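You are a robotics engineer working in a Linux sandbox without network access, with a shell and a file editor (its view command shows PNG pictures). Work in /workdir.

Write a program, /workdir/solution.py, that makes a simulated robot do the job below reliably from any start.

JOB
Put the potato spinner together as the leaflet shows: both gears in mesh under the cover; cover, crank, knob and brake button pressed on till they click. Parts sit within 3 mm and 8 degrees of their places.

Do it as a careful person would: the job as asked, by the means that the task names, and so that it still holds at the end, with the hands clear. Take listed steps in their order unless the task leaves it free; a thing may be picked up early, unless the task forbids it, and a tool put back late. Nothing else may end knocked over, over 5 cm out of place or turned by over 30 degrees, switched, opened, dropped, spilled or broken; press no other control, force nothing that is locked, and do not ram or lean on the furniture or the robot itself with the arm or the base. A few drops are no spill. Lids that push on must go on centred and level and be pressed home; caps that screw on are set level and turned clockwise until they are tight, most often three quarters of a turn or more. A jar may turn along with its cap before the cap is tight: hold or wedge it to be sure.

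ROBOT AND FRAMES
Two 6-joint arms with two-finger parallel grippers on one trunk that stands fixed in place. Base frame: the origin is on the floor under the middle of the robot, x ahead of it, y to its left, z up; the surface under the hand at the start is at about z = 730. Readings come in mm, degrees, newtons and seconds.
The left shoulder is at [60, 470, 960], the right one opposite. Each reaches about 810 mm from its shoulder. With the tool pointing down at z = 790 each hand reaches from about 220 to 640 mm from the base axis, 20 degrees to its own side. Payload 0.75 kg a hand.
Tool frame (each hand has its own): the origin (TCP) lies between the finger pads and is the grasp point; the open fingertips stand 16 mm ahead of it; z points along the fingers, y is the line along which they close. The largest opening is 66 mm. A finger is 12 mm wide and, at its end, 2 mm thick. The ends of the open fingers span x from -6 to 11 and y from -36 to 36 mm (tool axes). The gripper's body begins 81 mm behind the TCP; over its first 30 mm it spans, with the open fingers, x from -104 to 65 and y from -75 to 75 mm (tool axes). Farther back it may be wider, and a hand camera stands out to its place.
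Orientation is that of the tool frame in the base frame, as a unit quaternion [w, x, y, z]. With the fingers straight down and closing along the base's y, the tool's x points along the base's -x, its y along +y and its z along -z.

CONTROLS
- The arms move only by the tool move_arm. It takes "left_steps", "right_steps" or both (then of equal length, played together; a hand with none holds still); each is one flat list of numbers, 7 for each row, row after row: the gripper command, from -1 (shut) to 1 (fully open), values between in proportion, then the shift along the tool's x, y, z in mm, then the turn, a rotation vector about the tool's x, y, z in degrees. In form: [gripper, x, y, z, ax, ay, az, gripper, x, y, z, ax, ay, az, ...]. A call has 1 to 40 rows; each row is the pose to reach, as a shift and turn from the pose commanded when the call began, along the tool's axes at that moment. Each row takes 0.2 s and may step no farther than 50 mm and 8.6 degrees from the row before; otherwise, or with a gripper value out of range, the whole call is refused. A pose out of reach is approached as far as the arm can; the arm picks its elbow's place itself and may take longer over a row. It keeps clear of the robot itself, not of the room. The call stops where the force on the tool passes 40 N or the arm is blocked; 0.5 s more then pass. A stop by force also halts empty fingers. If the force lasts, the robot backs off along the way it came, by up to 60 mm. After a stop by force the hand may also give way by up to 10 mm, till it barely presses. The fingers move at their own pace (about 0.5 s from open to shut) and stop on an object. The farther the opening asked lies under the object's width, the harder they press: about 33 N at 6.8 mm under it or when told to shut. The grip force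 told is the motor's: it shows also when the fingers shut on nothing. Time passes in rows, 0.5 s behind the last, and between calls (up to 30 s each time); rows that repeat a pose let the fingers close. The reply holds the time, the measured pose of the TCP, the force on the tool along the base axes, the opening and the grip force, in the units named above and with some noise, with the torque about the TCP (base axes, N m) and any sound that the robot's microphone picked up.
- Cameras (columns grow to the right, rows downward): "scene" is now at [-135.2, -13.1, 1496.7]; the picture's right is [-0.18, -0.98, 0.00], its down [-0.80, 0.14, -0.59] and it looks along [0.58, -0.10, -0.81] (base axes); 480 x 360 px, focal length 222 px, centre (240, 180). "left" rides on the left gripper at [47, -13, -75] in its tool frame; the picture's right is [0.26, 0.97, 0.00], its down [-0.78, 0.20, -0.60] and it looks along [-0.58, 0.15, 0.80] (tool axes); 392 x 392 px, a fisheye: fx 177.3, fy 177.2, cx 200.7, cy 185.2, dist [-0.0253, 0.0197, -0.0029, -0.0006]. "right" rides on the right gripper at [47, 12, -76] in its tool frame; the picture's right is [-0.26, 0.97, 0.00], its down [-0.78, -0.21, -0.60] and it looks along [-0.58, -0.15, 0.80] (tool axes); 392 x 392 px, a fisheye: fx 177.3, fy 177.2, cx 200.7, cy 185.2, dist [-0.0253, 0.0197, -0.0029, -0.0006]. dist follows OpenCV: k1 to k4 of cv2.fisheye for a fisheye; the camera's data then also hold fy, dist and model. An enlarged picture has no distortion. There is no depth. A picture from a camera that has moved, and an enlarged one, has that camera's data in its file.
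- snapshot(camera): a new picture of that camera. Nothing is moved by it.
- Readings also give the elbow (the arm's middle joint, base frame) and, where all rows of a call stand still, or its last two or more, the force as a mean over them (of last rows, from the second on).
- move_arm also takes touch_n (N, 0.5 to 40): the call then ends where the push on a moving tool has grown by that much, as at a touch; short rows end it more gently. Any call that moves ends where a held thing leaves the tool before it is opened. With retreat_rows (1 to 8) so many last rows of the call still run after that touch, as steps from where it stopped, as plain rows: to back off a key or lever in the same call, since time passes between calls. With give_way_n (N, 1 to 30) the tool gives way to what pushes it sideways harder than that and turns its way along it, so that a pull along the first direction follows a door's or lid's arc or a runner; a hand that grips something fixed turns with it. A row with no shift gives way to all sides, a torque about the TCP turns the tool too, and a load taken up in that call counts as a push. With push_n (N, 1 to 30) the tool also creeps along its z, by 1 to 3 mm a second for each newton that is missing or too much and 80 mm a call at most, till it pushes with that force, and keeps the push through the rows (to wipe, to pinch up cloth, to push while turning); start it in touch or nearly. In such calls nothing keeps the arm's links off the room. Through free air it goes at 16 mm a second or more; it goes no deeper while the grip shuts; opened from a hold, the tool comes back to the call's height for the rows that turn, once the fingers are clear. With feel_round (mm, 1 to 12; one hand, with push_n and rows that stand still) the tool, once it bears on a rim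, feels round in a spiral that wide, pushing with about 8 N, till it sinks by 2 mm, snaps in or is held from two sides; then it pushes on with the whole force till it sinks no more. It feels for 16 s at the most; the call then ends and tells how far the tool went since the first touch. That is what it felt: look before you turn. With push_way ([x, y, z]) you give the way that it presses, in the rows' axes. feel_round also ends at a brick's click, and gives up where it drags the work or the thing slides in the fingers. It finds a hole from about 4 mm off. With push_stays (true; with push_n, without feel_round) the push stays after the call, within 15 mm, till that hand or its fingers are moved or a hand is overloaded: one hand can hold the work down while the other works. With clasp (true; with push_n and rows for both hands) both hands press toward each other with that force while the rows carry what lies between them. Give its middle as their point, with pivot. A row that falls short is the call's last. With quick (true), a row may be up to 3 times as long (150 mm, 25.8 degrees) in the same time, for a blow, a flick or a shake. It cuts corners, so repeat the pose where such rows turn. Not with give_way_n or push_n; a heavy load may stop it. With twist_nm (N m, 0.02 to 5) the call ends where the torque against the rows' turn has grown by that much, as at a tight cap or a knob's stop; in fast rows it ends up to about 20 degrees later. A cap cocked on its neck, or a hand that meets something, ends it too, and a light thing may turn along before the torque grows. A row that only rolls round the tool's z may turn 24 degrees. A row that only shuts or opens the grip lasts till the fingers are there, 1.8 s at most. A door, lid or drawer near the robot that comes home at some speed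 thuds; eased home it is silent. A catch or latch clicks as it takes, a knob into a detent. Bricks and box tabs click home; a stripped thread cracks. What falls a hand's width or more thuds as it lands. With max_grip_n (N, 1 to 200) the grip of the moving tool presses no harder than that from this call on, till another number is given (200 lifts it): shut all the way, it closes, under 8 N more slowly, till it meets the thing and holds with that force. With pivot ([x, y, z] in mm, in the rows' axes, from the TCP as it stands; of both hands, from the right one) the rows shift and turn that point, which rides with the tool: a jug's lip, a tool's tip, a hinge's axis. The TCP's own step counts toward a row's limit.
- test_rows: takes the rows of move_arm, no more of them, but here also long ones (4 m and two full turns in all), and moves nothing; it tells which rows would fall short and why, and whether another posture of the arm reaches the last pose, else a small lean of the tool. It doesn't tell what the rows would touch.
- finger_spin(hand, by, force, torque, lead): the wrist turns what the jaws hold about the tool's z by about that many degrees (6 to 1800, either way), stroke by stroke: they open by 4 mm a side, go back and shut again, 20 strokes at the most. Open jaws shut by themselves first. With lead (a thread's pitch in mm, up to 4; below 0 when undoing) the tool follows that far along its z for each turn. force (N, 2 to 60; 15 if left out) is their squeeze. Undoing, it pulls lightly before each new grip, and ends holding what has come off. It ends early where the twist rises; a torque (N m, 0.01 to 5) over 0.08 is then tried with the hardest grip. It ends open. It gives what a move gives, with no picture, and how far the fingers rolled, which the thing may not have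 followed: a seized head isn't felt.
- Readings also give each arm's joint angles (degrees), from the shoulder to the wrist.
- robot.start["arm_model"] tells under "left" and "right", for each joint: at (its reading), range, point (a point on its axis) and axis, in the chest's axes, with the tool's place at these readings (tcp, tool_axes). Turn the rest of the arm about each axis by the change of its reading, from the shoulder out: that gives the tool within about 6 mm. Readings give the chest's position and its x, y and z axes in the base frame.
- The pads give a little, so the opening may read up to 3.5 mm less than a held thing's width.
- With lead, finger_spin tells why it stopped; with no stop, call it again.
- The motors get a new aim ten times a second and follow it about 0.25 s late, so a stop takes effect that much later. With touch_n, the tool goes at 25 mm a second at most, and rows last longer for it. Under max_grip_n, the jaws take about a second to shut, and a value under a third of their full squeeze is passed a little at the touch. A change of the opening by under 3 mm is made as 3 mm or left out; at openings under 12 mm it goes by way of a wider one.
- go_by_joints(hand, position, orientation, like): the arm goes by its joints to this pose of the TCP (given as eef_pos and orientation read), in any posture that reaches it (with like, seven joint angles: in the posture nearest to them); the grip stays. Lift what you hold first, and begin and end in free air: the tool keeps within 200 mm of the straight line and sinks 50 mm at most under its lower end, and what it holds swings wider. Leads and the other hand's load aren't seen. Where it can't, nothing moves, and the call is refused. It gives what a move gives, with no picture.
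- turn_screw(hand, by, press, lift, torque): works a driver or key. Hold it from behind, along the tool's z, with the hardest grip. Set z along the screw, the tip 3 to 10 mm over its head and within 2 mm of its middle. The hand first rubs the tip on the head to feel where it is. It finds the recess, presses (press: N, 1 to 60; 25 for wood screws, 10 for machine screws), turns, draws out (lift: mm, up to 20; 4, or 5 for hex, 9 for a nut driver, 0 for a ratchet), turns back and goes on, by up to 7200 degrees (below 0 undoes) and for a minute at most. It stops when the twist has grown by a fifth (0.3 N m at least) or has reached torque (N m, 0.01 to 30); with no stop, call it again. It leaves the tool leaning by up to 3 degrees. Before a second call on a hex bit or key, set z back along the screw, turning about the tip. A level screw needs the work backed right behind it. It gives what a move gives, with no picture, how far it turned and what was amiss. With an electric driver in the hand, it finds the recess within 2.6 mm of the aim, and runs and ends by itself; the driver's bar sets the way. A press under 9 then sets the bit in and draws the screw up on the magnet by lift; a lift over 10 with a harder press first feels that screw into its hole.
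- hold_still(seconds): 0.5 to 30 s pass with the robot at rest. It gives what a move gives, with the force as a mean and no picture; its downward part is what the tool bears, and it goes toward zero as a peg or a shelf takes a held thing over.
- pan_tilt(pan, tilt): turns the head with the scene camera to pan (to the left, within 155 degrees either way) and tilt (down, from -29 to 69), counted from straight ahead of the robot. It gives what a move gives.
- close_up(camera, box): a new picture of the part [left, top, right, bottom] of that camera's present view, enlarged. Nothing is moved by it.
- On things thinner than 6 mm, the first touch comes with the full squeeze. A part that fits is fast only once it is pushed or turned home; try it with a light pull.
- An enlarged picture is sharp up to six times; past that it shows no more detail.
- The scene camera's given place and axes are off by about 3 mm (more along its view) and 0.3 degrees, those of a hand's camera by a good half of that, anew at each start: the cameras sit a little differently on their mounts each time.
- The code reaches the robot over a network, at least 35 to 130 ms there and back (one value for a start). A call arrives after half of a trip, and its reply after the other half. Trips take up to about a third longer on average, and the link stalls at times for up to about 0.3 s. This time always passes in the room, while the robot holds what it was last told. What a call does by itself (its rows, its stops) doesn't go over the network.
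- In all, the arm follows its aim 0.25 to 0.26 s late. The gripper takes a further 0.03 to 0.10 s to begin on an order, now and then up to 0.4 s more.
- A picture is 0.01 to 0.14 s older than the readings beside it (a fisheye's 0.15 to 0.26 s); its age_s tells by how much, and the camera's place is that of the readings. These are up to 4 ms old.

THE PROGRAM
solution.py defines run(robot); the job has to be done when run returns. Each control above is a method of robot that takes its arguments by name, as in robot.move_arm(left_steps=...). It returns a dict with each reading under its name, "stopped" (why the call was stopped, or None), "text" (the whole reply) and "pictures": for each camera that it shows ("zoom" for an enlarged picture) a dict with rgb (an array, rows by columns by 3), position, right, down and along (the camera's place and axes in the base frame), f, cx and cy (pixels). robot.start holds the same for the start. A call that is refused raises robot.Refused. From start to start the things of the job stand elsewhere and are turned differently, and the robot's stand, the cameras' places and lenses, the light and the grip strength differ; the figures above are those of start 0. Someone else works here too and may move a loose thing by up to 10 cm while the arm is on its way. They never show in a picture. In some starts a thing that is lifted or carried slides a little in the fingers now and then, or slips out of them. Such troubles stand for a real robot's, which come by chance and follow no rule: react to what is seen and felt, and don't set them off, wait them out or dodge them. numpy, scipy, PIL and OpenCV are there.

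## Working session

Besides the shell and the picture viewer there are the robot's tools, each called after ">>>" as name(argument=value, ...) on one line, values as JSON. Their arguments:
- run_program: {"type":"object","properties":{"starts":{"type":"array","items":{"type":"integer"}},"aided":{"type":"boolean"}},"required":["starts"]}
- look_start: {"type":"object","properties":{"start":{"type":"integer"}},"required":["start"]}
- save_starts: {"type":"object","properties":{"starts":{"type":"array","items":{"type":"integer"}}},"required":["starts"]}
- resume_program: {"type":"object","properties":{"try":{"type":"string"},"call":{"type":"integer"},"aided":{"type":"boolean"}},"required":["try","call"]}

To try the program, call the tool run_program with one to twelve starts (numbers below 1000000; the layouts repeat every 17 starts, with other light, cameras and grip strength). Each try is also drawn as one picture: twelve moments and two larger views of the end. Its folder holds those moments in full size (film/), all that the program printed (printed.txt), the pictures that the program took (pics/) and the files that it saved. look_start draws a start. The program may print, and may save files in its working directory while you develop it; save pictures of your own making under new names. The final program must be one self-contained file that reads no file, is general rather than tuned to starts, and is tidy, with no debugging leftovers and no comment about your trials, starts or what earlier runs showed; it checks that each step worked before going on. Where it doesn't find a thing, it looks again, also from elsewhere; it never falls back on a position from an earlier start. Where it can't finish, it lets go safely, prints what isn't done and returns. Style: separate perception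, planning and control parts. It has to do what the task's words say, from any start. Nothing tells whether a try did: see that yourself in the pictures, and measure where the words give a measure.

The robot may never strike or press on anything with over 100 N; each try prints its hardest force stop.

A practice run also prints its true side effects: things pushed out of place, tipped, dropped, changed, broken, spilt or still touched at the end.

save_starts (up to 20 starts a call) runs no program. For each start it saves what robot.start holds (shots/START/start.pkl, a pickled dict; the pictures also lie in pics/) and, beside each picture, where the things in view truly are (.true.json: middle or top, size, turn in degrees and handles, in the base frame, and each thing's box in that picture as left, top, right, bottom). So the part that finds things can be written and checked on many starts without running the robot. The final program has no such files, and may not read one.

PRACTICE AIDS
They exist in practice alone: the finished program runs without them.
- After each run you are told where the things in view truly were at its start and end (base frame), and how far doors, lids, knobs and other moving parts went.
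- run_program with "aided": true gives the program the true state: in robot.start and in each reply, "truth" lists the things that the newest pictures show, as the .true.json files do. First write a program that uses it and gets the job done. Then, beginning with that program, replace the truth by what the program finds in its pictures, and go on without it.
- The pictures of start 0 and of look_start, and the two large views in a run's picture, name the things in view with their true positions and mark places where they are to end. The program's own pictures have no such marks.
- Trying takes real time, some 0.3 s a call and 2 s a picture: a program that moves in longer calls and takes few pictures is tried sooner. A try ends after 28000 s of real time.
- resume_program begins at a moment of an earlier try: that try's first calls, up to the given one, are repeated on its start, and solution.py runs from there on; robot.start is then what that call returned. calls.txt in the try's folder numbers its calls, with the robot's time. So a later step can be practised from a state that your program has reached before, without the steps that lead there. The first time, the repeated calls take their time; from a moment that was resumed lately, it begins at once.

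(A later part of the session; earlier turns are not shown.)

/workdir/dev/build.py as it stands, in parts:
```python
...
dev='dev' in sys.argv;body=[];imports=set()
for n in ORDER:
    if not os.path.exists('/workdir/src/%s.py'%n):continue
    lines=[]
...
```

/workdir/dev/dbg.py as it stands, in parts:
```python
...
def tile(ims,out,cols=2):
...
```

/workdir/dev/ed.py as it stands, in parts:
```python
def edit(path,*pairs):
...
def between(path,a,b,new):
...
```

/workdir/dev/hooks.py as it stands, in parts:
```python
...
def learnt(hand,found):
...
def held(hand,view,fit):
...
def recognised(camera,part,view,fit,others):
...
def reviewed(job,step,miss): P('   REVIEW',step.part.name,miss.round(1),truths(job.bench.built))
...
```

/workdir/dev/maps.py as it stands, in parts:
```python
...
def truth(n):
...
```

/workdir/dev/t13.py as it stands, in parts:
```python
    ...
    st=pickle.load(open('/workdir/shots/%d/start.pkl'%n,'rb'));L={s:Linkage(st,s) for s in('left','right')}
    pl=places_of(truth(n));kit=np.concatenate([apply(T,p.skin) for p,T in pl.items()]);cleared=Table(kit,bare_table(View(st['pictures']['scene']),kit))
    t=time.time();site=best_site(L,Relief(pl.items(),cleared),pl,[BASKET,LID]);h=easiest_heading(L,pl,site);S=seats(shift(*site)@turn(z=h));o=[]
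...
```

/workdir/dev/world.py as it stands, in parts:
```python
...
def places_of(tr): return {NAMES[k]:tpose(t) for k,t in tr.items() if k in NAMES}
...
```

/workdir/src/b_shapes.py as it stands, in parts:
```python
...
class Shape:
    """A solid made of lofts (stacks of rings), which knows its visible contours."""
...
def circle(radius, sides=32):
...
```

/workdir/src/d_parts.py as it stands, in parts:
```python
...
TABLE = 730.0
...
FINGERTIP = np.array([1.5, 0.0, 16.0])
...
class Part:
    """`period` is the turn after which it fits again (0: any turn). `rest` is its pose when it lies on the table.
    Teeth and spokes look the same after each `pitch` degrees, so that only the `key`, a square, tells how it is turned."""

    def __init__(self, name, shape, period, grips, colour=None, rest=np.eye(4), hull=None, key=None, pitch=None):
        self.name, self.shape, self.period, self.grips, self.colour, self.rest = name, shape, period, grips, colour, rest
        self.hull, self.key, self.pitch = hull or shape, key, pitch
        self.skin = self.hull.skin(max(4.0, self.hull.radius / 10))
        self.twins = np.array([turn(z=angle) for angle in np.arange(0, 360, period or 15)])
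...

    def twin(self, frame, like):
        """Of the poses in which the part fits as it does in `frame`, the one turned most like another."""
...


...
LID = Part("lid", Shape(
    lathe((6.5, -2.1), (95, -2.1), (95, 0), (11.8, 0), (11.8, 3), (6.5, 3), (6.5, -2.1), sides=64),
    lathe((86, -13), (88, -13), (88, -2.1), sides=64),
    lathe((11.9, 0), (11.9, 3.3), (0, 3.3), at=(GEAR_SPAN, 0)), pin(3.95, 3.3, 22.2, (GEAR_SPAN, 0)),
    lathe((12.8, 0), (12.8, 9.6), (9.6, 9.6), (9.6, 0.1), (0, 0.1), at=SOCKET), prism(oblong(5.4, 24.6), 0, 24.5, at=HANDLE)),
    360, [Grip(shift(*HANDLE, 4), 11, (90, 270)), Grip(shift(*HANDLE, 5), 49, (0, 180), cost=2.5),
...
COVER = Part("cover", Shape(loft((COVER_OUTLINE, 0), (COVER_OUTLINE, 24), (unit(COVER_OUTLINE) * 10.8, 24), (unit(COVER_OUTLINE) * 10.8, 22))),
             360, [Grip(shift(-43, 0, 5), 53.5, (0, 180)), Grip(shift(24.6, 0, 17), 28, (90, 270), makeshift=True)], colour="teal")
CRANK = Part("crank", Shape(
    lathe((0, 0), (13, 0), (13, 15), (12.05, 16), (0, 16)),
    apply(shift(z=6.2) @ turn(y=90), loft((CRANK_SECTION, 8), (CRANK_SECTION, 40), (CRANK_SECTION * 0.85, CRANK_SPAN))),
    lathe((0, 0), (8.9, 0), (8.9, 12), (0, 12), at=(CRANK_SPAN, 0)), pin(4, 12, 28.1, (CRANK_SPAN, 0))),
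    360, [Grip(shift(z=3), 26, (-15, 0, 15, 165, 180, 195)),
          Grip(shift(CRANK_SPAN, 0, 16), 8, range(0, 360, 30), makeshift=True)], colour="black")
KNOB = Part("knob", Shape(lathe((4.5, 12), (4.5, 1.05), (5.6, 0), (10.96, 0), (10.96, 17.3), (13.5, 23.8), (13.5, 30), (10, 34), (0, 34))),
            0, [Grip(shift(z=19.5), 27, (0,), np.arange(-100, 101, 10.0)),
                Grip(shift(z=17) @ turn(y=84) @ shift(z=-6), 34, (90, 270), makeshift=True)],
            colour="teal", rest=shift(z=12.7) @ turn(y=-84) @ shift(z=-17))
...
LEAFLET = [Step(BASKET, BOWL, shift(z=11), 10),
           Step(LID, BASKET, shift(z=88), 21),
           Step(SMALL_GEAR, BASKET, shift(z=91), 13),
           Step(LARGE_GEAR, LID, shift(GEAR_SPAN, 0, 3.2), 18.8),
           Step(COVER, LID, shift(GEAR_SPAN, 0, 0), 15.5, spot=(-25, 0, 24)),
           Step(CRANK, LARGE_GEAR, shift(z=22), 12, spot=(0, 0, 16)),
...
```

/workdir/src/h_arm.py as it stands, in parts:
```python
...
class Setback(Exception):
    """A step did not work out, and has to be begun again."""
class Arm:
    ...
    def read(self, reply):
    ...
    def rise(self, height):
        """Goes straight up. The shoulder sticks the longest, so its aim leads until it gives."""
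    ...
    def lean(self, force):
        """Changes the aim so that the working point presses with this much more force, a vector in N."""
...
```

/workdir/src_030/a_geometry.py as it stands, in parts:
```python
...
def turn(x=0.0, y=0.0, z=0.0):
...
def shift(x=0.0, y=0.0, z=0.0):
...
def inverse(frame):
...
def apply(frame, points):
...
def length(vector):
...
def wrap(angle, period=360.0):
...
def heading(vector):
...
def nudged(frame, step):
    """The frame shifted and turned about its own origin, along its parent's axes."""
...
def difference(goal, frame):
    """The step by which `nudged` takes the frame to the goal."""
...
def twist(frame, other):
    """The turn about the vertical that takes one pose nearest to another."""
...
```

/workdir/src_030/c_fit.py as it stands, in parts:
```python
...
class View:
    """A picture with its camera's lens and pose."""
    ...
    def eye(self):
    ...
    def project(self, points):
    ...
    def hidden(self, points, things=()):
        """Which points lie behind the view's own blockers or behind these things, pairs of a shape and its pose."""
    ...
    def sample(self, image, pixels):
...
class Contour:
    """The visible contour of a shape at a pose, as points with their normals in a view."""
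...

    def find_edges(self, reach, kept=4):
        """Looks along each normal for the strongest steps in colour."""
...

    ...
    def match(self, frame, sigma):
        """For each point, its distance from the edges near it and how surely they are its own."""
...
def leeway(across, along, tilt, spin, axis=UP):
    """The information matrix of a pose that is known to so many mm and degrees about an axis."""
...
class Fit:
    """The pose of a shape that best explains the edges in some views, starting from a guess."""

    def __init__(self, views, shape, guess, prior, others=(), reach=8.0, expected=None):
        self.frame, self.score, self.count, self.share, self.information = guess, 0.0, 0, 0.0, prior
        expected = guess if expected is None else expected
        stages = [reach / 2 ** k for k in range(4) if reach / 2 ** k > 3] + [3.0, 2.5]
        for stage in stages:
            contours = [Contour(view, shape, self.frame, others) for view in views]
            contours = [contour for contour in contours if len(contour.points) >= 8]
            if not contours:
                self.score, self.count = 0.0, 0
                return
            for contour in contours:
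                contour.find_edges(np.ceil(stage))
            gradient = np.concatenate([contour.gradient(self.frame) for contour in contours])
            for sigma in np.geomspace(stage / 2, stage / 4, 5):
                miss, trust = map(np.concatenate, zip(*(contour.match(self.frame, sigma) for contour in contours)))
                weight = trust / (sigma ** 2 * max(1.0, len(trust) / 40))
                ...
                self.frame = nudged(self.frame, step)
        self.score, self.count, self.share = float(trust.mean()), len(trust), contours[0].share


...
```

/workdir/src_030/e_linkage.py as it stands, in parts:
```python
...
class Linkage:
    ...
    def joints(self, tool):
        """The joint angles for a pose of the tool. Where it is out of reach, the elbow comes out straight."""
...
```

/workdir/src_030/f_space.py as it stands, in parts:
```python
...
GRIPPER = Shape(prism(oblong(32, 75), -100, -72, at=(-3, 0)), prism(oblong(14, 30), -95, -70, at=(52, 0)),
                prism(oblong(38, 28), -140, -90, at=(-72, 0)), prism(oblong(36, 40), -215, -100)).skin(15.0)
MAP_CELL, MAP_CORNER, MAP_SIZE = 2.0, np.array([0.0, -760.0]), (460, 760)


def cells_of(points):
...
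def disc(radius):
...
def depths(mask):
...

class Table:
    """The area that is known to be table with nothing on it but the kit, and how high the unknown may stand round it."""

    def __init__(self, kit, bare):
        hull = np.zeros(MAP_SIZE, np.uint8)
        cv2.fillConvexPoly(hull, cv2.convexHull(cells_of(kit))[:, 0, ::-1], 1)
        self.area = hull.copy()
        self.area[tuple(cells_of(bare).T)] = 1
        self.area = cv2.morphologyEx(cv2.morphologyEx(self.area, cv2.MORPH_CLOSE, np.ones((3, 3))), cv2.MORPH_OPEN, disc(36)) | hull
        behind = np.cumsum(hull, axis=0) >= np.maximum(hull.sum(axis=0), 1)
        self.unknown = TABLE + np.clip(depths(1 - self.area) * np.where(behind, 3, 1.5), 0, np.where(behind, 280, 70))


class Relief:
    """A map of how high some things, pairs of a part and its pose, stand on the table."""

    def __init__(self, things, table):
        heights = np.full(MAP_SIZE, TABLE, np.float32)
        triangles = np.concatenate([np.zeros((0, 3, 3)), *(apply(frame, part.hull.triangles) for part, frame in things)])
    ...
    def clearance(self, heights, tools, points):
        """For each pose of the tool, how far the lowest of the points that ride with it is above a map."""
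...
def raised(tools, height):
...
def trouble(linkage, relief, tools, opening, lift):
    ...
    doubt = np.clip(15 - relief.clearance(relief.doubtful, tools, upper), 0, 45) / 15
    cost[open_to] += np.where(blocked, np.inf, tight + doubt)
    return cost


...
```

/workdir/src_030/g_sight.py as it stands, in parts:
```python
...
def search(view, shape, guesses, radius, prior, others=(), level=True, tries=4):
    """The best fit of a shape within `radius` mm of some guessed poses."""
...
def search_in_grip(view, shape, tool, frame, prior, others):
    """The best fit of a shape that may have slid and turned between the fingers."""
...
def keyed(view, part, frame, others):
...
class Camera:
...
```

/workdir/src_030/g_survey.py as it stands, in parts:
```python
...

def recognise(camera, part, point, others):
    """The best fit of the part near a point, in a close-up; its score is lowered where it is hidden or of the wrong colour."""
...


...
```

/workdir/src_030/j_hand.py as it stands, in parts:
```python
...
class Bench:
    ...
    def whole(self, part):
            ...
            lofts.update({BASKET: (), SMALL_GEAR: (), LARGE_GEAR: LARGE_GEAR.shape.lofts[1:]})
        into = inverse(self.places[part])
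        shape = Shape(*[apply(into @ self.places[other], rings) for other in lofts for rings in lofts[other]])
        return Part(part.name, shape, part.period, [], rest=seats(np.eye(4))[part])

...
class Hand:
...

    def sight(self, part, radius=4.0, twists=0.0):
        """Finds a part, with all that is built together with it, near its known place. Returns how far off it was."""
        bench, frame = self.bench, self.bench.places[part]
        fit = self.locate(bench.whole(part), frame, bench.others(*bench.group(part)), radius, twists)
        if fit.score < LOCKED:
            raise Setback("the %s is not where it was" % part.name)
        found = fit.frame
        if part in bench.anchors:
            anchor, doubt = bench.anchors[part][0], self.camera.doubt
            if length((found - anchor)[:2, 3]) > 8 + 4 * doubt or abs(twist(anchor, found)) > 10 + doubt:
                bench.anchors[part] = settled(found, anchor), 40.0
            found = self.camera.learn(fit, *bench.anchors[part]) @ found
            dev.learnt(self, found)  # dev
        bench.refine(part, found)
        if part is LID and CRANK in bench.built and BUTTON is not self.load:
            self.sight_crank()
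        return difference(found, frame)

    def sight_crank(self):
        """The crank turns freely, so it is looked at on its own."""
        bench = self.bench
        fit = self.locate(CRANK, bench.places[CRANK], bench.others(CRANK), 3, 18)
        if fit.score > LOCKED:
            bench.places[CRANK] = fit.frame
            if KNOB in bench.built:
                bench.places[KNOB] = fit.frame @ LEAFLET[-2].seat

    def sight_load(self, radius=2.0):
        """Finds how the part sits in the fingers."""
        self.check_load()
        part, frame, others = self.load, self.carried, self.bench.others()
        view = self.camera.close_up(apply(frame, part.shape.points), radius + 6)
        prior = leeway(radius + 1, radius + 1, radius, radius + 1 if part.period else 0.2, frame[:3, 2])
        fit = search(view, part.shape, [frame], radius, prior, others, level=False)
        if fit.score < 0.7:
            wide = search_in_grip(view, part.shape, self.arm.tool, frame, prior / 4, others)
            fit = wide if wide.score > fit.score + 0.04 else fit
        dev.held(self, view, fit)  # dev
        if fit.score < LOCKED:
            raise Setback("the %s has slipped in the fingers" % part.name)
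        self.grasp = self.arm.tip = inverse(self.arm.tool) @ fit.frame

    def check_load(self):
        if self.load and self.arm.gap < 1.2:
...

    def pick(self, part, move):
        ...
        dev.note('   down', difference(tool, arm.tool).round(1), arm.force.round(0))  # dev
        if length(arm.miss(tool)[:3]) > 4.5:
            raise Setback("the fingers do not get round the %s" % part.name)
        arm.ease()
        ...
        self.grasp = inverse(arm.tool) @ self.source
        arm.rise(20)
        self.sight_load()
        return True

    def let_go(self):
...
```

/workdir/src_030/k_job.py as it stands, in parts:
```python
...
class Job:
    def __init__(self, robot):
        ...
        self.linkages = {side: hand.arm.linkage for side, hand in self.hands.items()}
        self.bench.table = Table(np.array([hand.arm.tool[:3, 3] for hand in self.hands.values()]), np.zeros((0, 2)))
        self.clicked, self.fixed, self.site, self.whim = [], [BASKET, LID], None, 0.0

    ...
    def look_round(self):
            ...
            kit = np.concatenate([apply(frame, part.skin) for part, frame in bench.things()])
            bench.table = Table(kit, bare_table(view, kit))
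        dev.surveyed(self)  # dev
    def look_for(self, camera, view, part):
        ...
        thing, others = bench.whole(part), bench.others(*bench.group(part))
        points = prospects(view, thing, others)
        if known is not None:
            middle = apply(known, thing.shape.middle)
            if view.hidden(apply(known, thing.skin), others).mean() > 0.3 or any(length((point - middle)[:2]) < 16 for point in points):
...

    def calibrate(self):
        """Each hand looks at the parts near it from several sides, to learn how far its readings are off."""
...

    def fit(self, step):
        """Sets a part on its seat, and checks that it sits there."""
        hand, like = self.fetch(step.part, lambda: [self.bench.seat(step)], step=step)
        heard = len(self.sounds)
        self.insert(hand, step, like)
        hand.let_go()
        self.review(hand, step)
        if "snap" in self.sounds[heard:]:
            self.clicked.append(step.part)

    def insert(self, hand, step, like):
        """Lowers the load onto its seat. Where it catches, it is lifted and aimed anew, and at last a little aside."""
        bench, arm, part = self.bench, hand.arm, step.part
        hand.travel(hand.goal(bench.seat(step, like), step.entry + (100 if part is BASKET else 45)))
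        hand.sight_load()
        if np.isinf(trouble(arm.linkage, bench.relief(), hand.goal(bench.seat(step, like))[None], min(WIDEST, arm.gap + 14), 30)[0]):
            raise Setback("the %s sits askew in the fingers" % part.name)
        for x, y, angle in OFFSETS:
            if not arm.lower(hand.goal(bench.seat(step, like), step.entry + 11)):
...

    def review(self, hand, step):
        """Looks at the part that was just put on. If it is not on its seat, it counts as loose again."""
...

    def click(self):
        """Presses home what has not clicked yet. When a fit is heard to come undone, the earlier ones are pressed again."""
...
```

```bash
cd /workdir/dev; python - <<'E'
from ed import *
edit('src/d_parts.py',
('''so that only the `key`, a square, tells how it is turned."""

    def __init__(self, name, shape, period, grips, colour=None, rest=np.eye(4), hull=None, key=None, pitch=None):''',
'''so that only the `key`, a square, tells how it is turned.
    A grip may `squeeze` it to that share of its width."""

    def __init__(self, name, shape, period, grips, colour=None, rest=np.eye(4), hull=None, key=None, pitch=None, squeeze=None):'''),
('''        self.skin = self.hull''','''        self.held = [shape, Shape(*[rings * [1, squeeze, 1] for rings in shape.lofts])] if squeeze else [shape]
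        self.skin = self.hull'''),
('makeshift=True)], colour="teal")','makeshift=True)],\n             colour="teal", squeeze=0.955)'))
edit('src/c_fit.py',
('''        self.frame, self.score, self.count, self.share, self.information = guess, 0.0, 0, 0.0, prior
''','''        self.view, self.frame, self.information = view, guess, prior
        self.score, self.count, self.share = 0.0, 0, 0.0
'''),
('def __init__(self, views, shape, guess','def __init__(self, view, shape, guess'),
('explains the edges in some views','explains the edges in a view'),
('''            contours = [Contour(view, shape, self.frame, others) for view in views]
            contours = [contour for contour in contours if len(contour.points) >= 8]
            if not contours:
                self.score, self.count = 0.0, 0
                return
            for contour in contours:
                contour.find_edges(np.ceil(stage))
            gradient = np.concatenate([contour.gradient(self.frame) for contour in contours])
''','''            contour = Contour(view, shape, self.frame, others)
            if len(contour.points) < 8:
                return
            contour.find_edges(np.ceil(stage))
            gradient = contour.gradient(self.frame)
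'''),
('map(np.concatenate, zip(*(contour.match(self.frame, sigma) for contour in contours)))','contour.match(self.frame, sigma)'),
('contours[0].share','contour.share'))
import re
for f in ('g_sight','j_hand'):
    p='/workdir/src/%s.py'%f;s=open(p).read();s=re.sub(r'Fit\(\[(\w+)\],',r'Fit(\1,',s);open(p,'w').write(s)

between('src/g_survey.py','def recognise','def find','''def colour_share(fit, part, points, others, layer=0):
    """The share of the visible ones of these points that have the part's colour, or else that of bare table (`layer` 1)."""
    pixels = fit.view.project(points[~fit.view.hidden(points, others)])
    return fit.view.sample(colour_masks(fit.view, part.colour), pixels[None])[0, :, layer].mean() if len(pixels) else 0.0


def recognise(camera, part, point, others):
    """The best fit of the part near a point, in a close-up; its score is lowered where it is hidden or of the wrong colour.
    Off the table, the part may be perched on something and lean."""
    perched = point[2] > TABLE
    guesses = [shift(*point) @ turn(z=angle) @ stand for stand in part.stands for angle in (0, 7.5)]
    view = camera.close_up(apply(guesses[0], part.shape.points), 35)
    if perched:
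        leans = [np.r_[0, 0, height, lean, 0] for height in (2, 16) for lean in (np.zeros(2), *circle(14, 5))]
        guesses = [nudged(guess, lean) for guess in guesses[::1 if part.pitch else 2] for lean in leans]
    doubt = camera.doubt + 6 * perched
    prior = leeway(8, 2 + doubt, doubt, 8 if part.period or part.lies else 0.1)
    fit = search(view, part.shape, guesses, 12 + part.radius / 4, prior, others, tries=12 if perched else 6)
    fit.frame = keyed(view, part, fit.frame, others)
    fit.score *= min(1.0, 0.4 + 0.75 * fit.share)
    if part.colour:
        fit.score *= min(1.0, 0.4 + colour_share(fit, part, apply(fit.frame, part.skin), others))
    if part.colour and not perched:
        ring = apply(fit.frame, part.shape.middle) + np.c_[circle(part.radius + 12), np.zeros(32)]
        fit.score *= min(1.0, 0.4 + colour_share(fit, part, ring, others, layer=1))
    dev.recognised(camera, part, view, fit, others)  # dev
    return fit


''')

between('src/f_space.py','class Table','class Relief','''class Table:
    """The area that is known to be table with nothing on it but the kit, and how high the unknown may stand round it.
    What hides the table from the `eye` may hang nearer to it. `snags` are poses in which the tool has met something."""

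    def __init__(self, kit, bare, eye):
        hull = np.zeros(MAP_SIZE, np.uint8)
        cv2.fillConvexPoly(hull, cv2.convexHull(cells_of(kit))[:, 0, ::-1], 1)
        self.area, self.snags = hull.copy(), []
        self.area[tuple(cells_of(bare).T)] = 1
        self.area = cv2.morphologyEx(cv2.morphologyEx(self.area, cv2.MORPH_CLOSE, np.ones((3, 3))), cv2.MORPH_OPEN, disc(36)) | hull
        nearer = 0.75 * CLUTTER / (eye[2] - TABLE)
        drawn_in = np.c_[(1 - nearer) * np.eye(2), nearer * (eye[:2] - MAP_CORNER)[::-1] / MAP_CELL]
        free = self.area & cv2.warpAffine(self.area, drawn_in, MAP_SIZE[::-1], flags=cv2.INTER_NEAREST) | hull
        behind = np.cumsum(hull, axis=0) >= np.maximum(hull.sum(axis=0), 1)
        self.unknown = TABLE + np.clip(depths(1 - free) * np.where(behind, 3, 2), 0, np.where(behind, 280, CLUTTER))


''')
edit('src/f_space.py',
('np.array([0.0, -760.0]), (460, 760)\n','np.array([0.0, -760.0]), (460, 760)\nCLUTTER = 70.0\n'),
('''    cost[open_to] += np.where(blocked, np.inf, tight + doubt)
''','''    doubt += np.clip(-relief.clearance(relief.table.unknown, tools, GRIPPER), 0, 30) / 8
    for snag in relief.table.snags:
        near = np.linalg.norm(tools[:, :3, 3] - snag[:3, 3], axis=1) < 35
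        doubt += near * 4 * np.exp(16 * (tools[:, :3, 2] @ snag[:3, 2] - 1))
    cost[open_to] += np.where(blocked, np.inf, tight + doubt)
'''))

between('src/j_hand.py','    def sight(self','    def check_load','''    def sight(self, part, radius=4.0, twists=0.0):
        """Finds a part, with all that is built together with it, near its known place. Returns how far off it was."""
        bench, frame = self.bench, self.bench.places[part]
        fit = self.locate(bench.whole(part), frame, bench.others(*bench.group(part)), radius, twists)
        if fit.score < LOCKED:
            if part not in bench.built:
                bench.forget(part)
            raise Setback("the %s is not where it was" % part.name)
        found = fit.frame
        if part in bench.anchors:
            anchor, doubt = bench.anchors[part][0], self.camera.doubt
            if length((found - anchor)[:2, 3]) > 8 + 4 * doubt or abs(twist(anchor, found)) > 10 + doubt:
                bench.anchors[part] = settled(found, anchor), 40.0
            found = self.camera.learn(fit, *bench.anchors[part]) @ found
            dev.learnt(self, found)  # dev
        bench.refine(part, found)
        if part is LID and CRANK in bench.built and not self.load:
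            self.sight_crank()
        return difference(found, frame)

    def sight_crank(self):
        """The crank turns freely, so it is looked at on its own for which way it points."""
        bench, frame = self.bench, self.bench.places[CRANK]
        knob = [KNOB] if KNOB in bench.built else []
        fit = self.locate(bench.joined(CRANK, {part: part.shape.lofts for part in [CRANK, *knob]}), frame, bench.others(CRANK, *knob), 3, 18)
        if fit.score > LOCKED + 0.1 and fit.share > 0.5 and length((fit.frame - frame)[:2, 3]) < 4:
            ends = [apply(each, LEAFLET[-2].seat[:3, 3]) - frame[:3, 3] for each in (fit.frame, frame)]
            bench.places[CRANK] = frame @ turn(z=heading(ends[0]) - heading(ends[1]))
            bench.places.update({part: bench.places[CRANK] @ LEAFLET[-2].seat for part in knob})

    def sight_load(self, radius=2.0):
        """Finds how the part sits in the fingers, unless they hide it. Returns how far it has slid since the last time."""
        self.check_load()
        part, frame, others = self.load, self.carried, self.bench.others()
        view = self.camera.close_up(apply(frame, part.shape.points), radius + 6)
        if view.hidden(apply(frame, part.skin)).mean() > 0.85:
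            return 0.0
        prior = leeway(radius + 1, radius + 1, radius, radius + 1 if part.period else 0.2, frame[:3, 2])
        fit = max((search(view, shape, [frame], radius, prior, others, level=False) for shape in part.held), key=lambda fit: fit.score)
        if fit.score < 0.7:
            wide = search_in_grip(view, part.held[-1], self.arm.tool, frame, prior / 4, others)
            fit = wide if wide.score > fit.score + 0.04 else fit
        dev.held(self, view, fit)  # dev
        if fit.score < LOCKED:
            raise Setback("the %s has slipped in the fingers" % part.name)
        self.grasp = self.arm.tip = inverse(self.arm.tool) @ fit.frame
        return length(apply(fit.frame @ inverse(frame), apply(self.arm.tool, FINGERTIP)) - apply(self.arm.tool, FINGERTIP))

''')
edit('src/j_hand.py',
('''        into = inverse(self.places[part])
        shape = Shape(*[apply(into @ self.places[other], rings) for other in lofts for rings in lofts[other]])
''','''        return self.joined(part, lofts)

    def joined(self, part, lofts):
        """One thing, with the frame of a part, from the lofts of several."""
        into = inverse(self.places[part])
        shape = Shape(*[apply(into @ self.places[other], rings) for other in lofts for rings in lofts[other]])
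'''),
('''        fit = Fit(view, thing.shape, keyed(view, thing, fit.frame, others) if twists else fit.frame, prior, others, reach=4)
''','''        fit = Fit(view, thing.shape, keyed(view, thing, fit.frame, others) if twists else fit.frame, prior, others, reach=4)
        if thing.colour:
            fit.score *= min(1.0, 0.6 + colour_share(fit, thing, apply(fit.frame, thing.skin), others))
'''),
('''        if length(arm.miss(tool)[:3]) > 4.5:
''','''        miss = arm.miss(tool)
        if max(length(miss[:2]), -miss[2]) > 4.5:
            bench.table.snags.append(tool)
'''),
('''        arm.rise(20)
        self.sight_load()
''','''        arm.rise(20)
        if self.sight_load() > 10:
            raise Setback("the %s has slid too far in the fingers" % part.name)
'''))

edit('src/k_job.py',
('np.zeros((0, 2)))','np.zeros((0, 2)), self.scene.lens.eye)'),
('Table(kit, bare_table(view, kit))','Table(kit, bare_table(view, kit), view.eye)'),
('''        points = prospects(view, thing, others)
        if known is not None:
''','''        if known is not None and known[2, 3] > TABLE + 50 and part not in bench.built:
            return
        points = prospects(view, thing, others)
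        if known is not None:
'''),
('''    def calibrate(self):''','''    def seek_on_spinner(self, hand, step):
        """Looks for a part that may have dropped onto the lid, from where the hand is."""
        bench, part, lid = self.bench, step.part, self.bench.places[LID]
        points = prospects(hand.camera.snapshot(), part, bench.others(), lid[2, 3])
        points = [point for point in points if length(point - lid[:3, 3]) < LID.radius]
        frame = find(hand.camera, part, [apply(bench.seat(step), part.middle), *points], bench.others())
        if frame is not None:
            bench.places[part] = frame

    def calibrate(self):'''))
between('src/k_job.py','    def fit(self','    def insert','''    def fit(self, step):
        """Sets a part on its seat, and checks that it sits there. A part that is lost may be on its seat or near it."""
        bench, heard = self.bench, len(self.sounds)
        if step.part not in bench.places and LID in bench.built:
            seat = bench.seat(step)[:3, 3]
            hand = self.hand(min(self.hands, key=lambda side: length(seat - self.linkages[side].shoulder)))
            if self.review(hand, step, roll=wrap(110 * self.whim, 240)):
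                return
            self.seek_on_spinner(hand, step)
        hand, like = self.fetch(step.part, lambda: [bench.seat(step)], step=step)
        self.insert(hand, step, like)
        hand.let_go()
        if not self.review(hand, step, roll=hand.arm.joints[5]):
            raise Setback("the %s is not on its seat" % step.part.name)
        if "snap" in self.sounds[heard:]:
            self.clicked.append(step.part)

''')
between('src/k_job.py','    def review(self','    def click','''    def review(self, hand, step, roll):
        """Tells whether a part is seen on its seat; if so, it counts as built."""
        bench, part = self.bench, step.part
        bench.places[part] = bench.seat(step)
        tool = vantage(hand.arm.linkage, bench.relief(), apply(bench.places[part], part.shape.middle), 65 + 0.5 * part.radius, roll)
        hand.travel(raised(hand.arm.tool, 30) if tool is None else tool)
        bench.built.append(part)
        top, level = bench.top, seats(shift(z=TABLE))[bench.top]
        whole = hand.locate(bench.whole(top), bench.places[top], bench.others(*bench.built), 6, 6)
        if whole.score > LOCKED:
            bench.refine(top, whole.frame)
        if part is KNOB:
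            hand.sight_crank()
        seat = bench.places[part]
        fit = whole if part is top else hand.locate(part, seat, bench.others(part), 4, 6)
        found = part.twin(fit.frame, seat)
        miss = difference(found, settled(seat, level) if part is top else seat)
        dev.reviewed(self, step, miss)  # dev
        bench.note(top, settled(bench.places[top], level))
        if fit.score > LOCKED + 0.05 and length(miss[:2]) < 3.5 and abs(miss[2]) < SEATED and length(miss[3:5]) < 5:
            bench.places[part] = bench.places[part] @ turn(z=miss[5])
            return True
        bench.built.remove(part)
        bench.forget(part)
        if part is top and fit.score > LOCKED:
            bench.places[part] = found
        return False

''')
edit('dev/t13.py',("bare_table(View(st['pictures']['scene']),kit))","bare_table(View(st['pictures']['scene']),kit),View(st['pictures']['scene']).eye)"))
E
cd ..; python dev/build.py dev; cat dev/two.sh; bash dev/two.sh t13.py
```

```text
cd /workdir/dev; export OMP_NUM_THREADS=1; python $1 0 > /tmp/a.txt 2>&1 & python $1 1 > /tmp/b.txt 2>&1; wait; cat /tmp/a.txt /tmp/b.txt
0 [440. -30.] [628, 581] 100.0 sma 0.3 r10, | cra 0.3 r10, | bow 0.1 l6, | 
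     | bas 1.2 l20, | lid 0.2 r0, | sma 0.4 r10, | lar 1.0 l10, | cov 4.5 l0,l20, | cra 1.5 r20, | kno 4.7 r34>50, | bra 1.9 r20, 9s
2 [450.  10.] [603, 618] 80.0 kno 1.9 r16>16, | bow 0.1 l6, | 
     | bas 1.0 l10, | lid 1.8 r0, | sma 2.3 l20, | lar 2.1 l10, | cov 5.3 l30, | cra 2.9 r30, | kno 7.2 r24>60, | bra 2.5 r30, 13s
4 [430. -20.] [614, 583] 290.0 kno 0.4 r4>4, | bow 0.1 r6, | 
     | bas 1.0 l20, | lid 4.5 r20, | sma 0.5 r10, | lar 2.5 r0, | cov 2.2 l20, | cra 0.6 r10, | kno 6.3 r34>50, | bra 0.4 r10, 9s
6 [350. -20.] [569, 535] 80.0 sma 0.3 r0, | cra 0.5 r10, | bow 0.1 l6, | 
     | bas 0.3 l10, | lid 0.0 r0, | sma 0.0 r0, | lar 0.3 l10, | cov 1.1 l10, | cra 3.6 r10,r10, | kno 15.0 r16>16,r6>6,r34>50, | bra 0.3 r10, 14s
8 [400.   0.] [580, 580] 290.0 sma 0.1 l0, | kno 0.7 r16>16, | bra 0.0 r0, | bow 0.1 l6, | 
     | bas 0.3 l10, | lid 4.3 r30, | sma 0.4 l10, | lar 1.5 l20, | cov 0.5 l10, | cra 1.0 r20, | kno 6.7 r24>60, | bra 0.0 r0, 9s
10 [390.  40.] [542, 607] 110.0 cra 4.8 l10*,l0, | kno 1.4 l14>14, | bra 0.3 r10, | bow 0.1 l6, | 
     | bas 0.0 l0, | lid 0.4 r10, | sma 1.4 r20, | lar 0.0 l0, | cov 0.3 l0, | cra 0.1 l0, | kno 4.5 l44>40, | bra 2.4 r30, 14s
12 [380. -30.] [594, 544] 160.0 sma 0.4 l10, | kno 0.1 r6>6, | bow 0.1 l6, | 
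     | bas 0.5 l10, | lid 0.3 r10, | sma 0.9 l10, | lar 0.3 l10, | cov 5.0 l20, | cra 0.7 r0, | kno 5.9 r24>60, | bra 1.1 l10, 9s
14 [390.  80.] [511, 641] 20.0 lar 1.4 r20, | kno 0.0 r4>4, | bow 0.1 l6, | 
     | bas 0.0 l0, | lid 2.3 r20, | sma 2.5 r20, | lar 4.0 r30, | cov 0.0 l0, | cra 6.8 r0,r40, | kno 5.5 r34>50, | bra 1.2 r20, 11s
16 [390.  40.] [542, 607] 50.0 sma 0.0 r0, | cra 0.0 r0, | bra 0.3 l10, | bow 0.1 l6, | 
     | bas 0.0 l0, | lid 8.9 r20, | sma 1.0 r20, | lar 0.0 l0, | cov 0.3 l0, | cra 3.2 r30, | kno 7.4 r34>50, | bra 1.3 l20, 8s
1 [320.  70.] [477, 599] 50.0 sma 3.2 l30, | kno 2.2 l4>4, | bra 0.3 r10, | bow 0.1 l6, | 
     | bas 0.0 l0, | lid 0.5 r0, | sma 0.3 l10, | lar 0.6 l10, | cov 5.5 l20*,l0, | cra 6.9 r0*,r30, | kno 6.0 l44>40, | bra 0.3 r10, 12s
3 [330.  50.] [499, 586] 50.0 sma 0.4 r10, | lar 0.0 l0, | cra 0.0 r0, | bow 0.1 l6, | 
     | bas 0.0 l0, | lid 0.1 r0, | sma 0.5 r10, | lar 0.0 l0, | cov 5.5 l20*,l0, | cra 3.6 r20, | kno 7.4 r6>6,r34>50, | bra 0.3 l10, 14s
5 [440.  10.] [597, 612] 270.0 lar 0.0 l0, | cra 1.0 r20, | bow 0.1 l6, | 
     | bas 0.6 l10, | lid 11.0 r20++, | sma 1.5 r20, | lar 1.9 l20, | cov 1.1 l20, | cra 0.7 r10, | kno 5.4 r24>60, | bra 0.8 r10, 5s
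7 [410.  10.] [578, 594] 260.0 lar 0.0 l0, | cra 0.0 r0, | kno 0.0 l4>4, | bow 0.1 l6, | 
     | bas 0.3 l10, | lid 8.0 r30+, | sma 0.3 l10, | lar 1.1 l20, | cov 0.7 l10, | cra 0.9 r0, | kno 4.7 l34>50, | bra 0.0 l0, 12s
9 [420.  10.] [584, 600] 0.0 kno 4.5 l0>0*,l4>4, | bow 0.1 l6, | 
     | bas 0.3 l10, | lid 1.6 r10, | sma 1.2 r20, | lar 1.5 l20, | cov 1.5 l10, | cra 5.3 r10,r30, | kno 6.2 l24>60, | bra 0.3 r0, 21s
11 [340.  40.] [513, 582] 40.0 lar 0.5 l10, | cra 0.0 r0, | bow 0.1 l6, | 
     | bas 0.0 l0, | lid 0.6 r0, | sma 0.4 r10, | lar 0.0 l0, | cov 0.4 l10, | cra 2.5 r20, | kno 7.3 r6>6,r34>50, | bra 1.3 r20, 12s
13 [430. -20.] [614, 583] 160.0 sma 0.3 l10, | lar 0.8 l10, | cra 0.0 r0, | bow 1.3 r21, | 
     | bas 1.0 l20, | lid 1.2 r20, | sma 1.4 l20, | lar 0.9 l10, | cov 1.8 l20, | cra 0.9 r10, | kno 4.9 r44>40, | bra 3.2 r30, 7s
15 [470.   0.] [624, 624] 100.0 bow 0.1 l6, | 
     | bas 1.1 l20, | lid 1.0 r20, | sma 2.2 r20, | lar 0.6 l10, | cov 4.3 l0,l20, | cra 1.2 l20, | kno 6.6 r14>70, | bra 2.9 r30, 6s
```

```bash
cd /workdir/dev; cat > t36.py <<'E'
from world import *
from i_plan import *
from g_survey import *
from maps import truth
ims=[]
for n in (3,16,8,2):
    st=pickle.load(open('/workdir/shots/%d/start.pkl'%n,'rb'));v=View(st['pictures']['scene'])
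    pl=places_of(truth(n));kit=np.concatenate([apply(T,p.skin) for p,T in pl.items()]);t=Table(kit,bare_table(v,kit),v.eye)
    g=np.dstack([*np.mgrid[0:920:2.,-760:760:2.],np.full(MAP_SIZE,TABLE+50)])
    im=v.sample(v.rgb,v.project(g)).copy()
    for h,c in((1,(0,255,0)),(45,(255,0,0))):
        cs,_=cv2.findContours(np.uint8(t.unknown<TABLE+h),cv2.RETR_LIST,cv2.CHAIN_APPROX_NONE);cv2.drawContours(im,cs,-1,c,1)
    ims.append(im[::-1,::-1][50:400,40:720])
tile(ims,'/workdir/pics/a.png',2)
E
python t36.py
```

```text
(no output)
```

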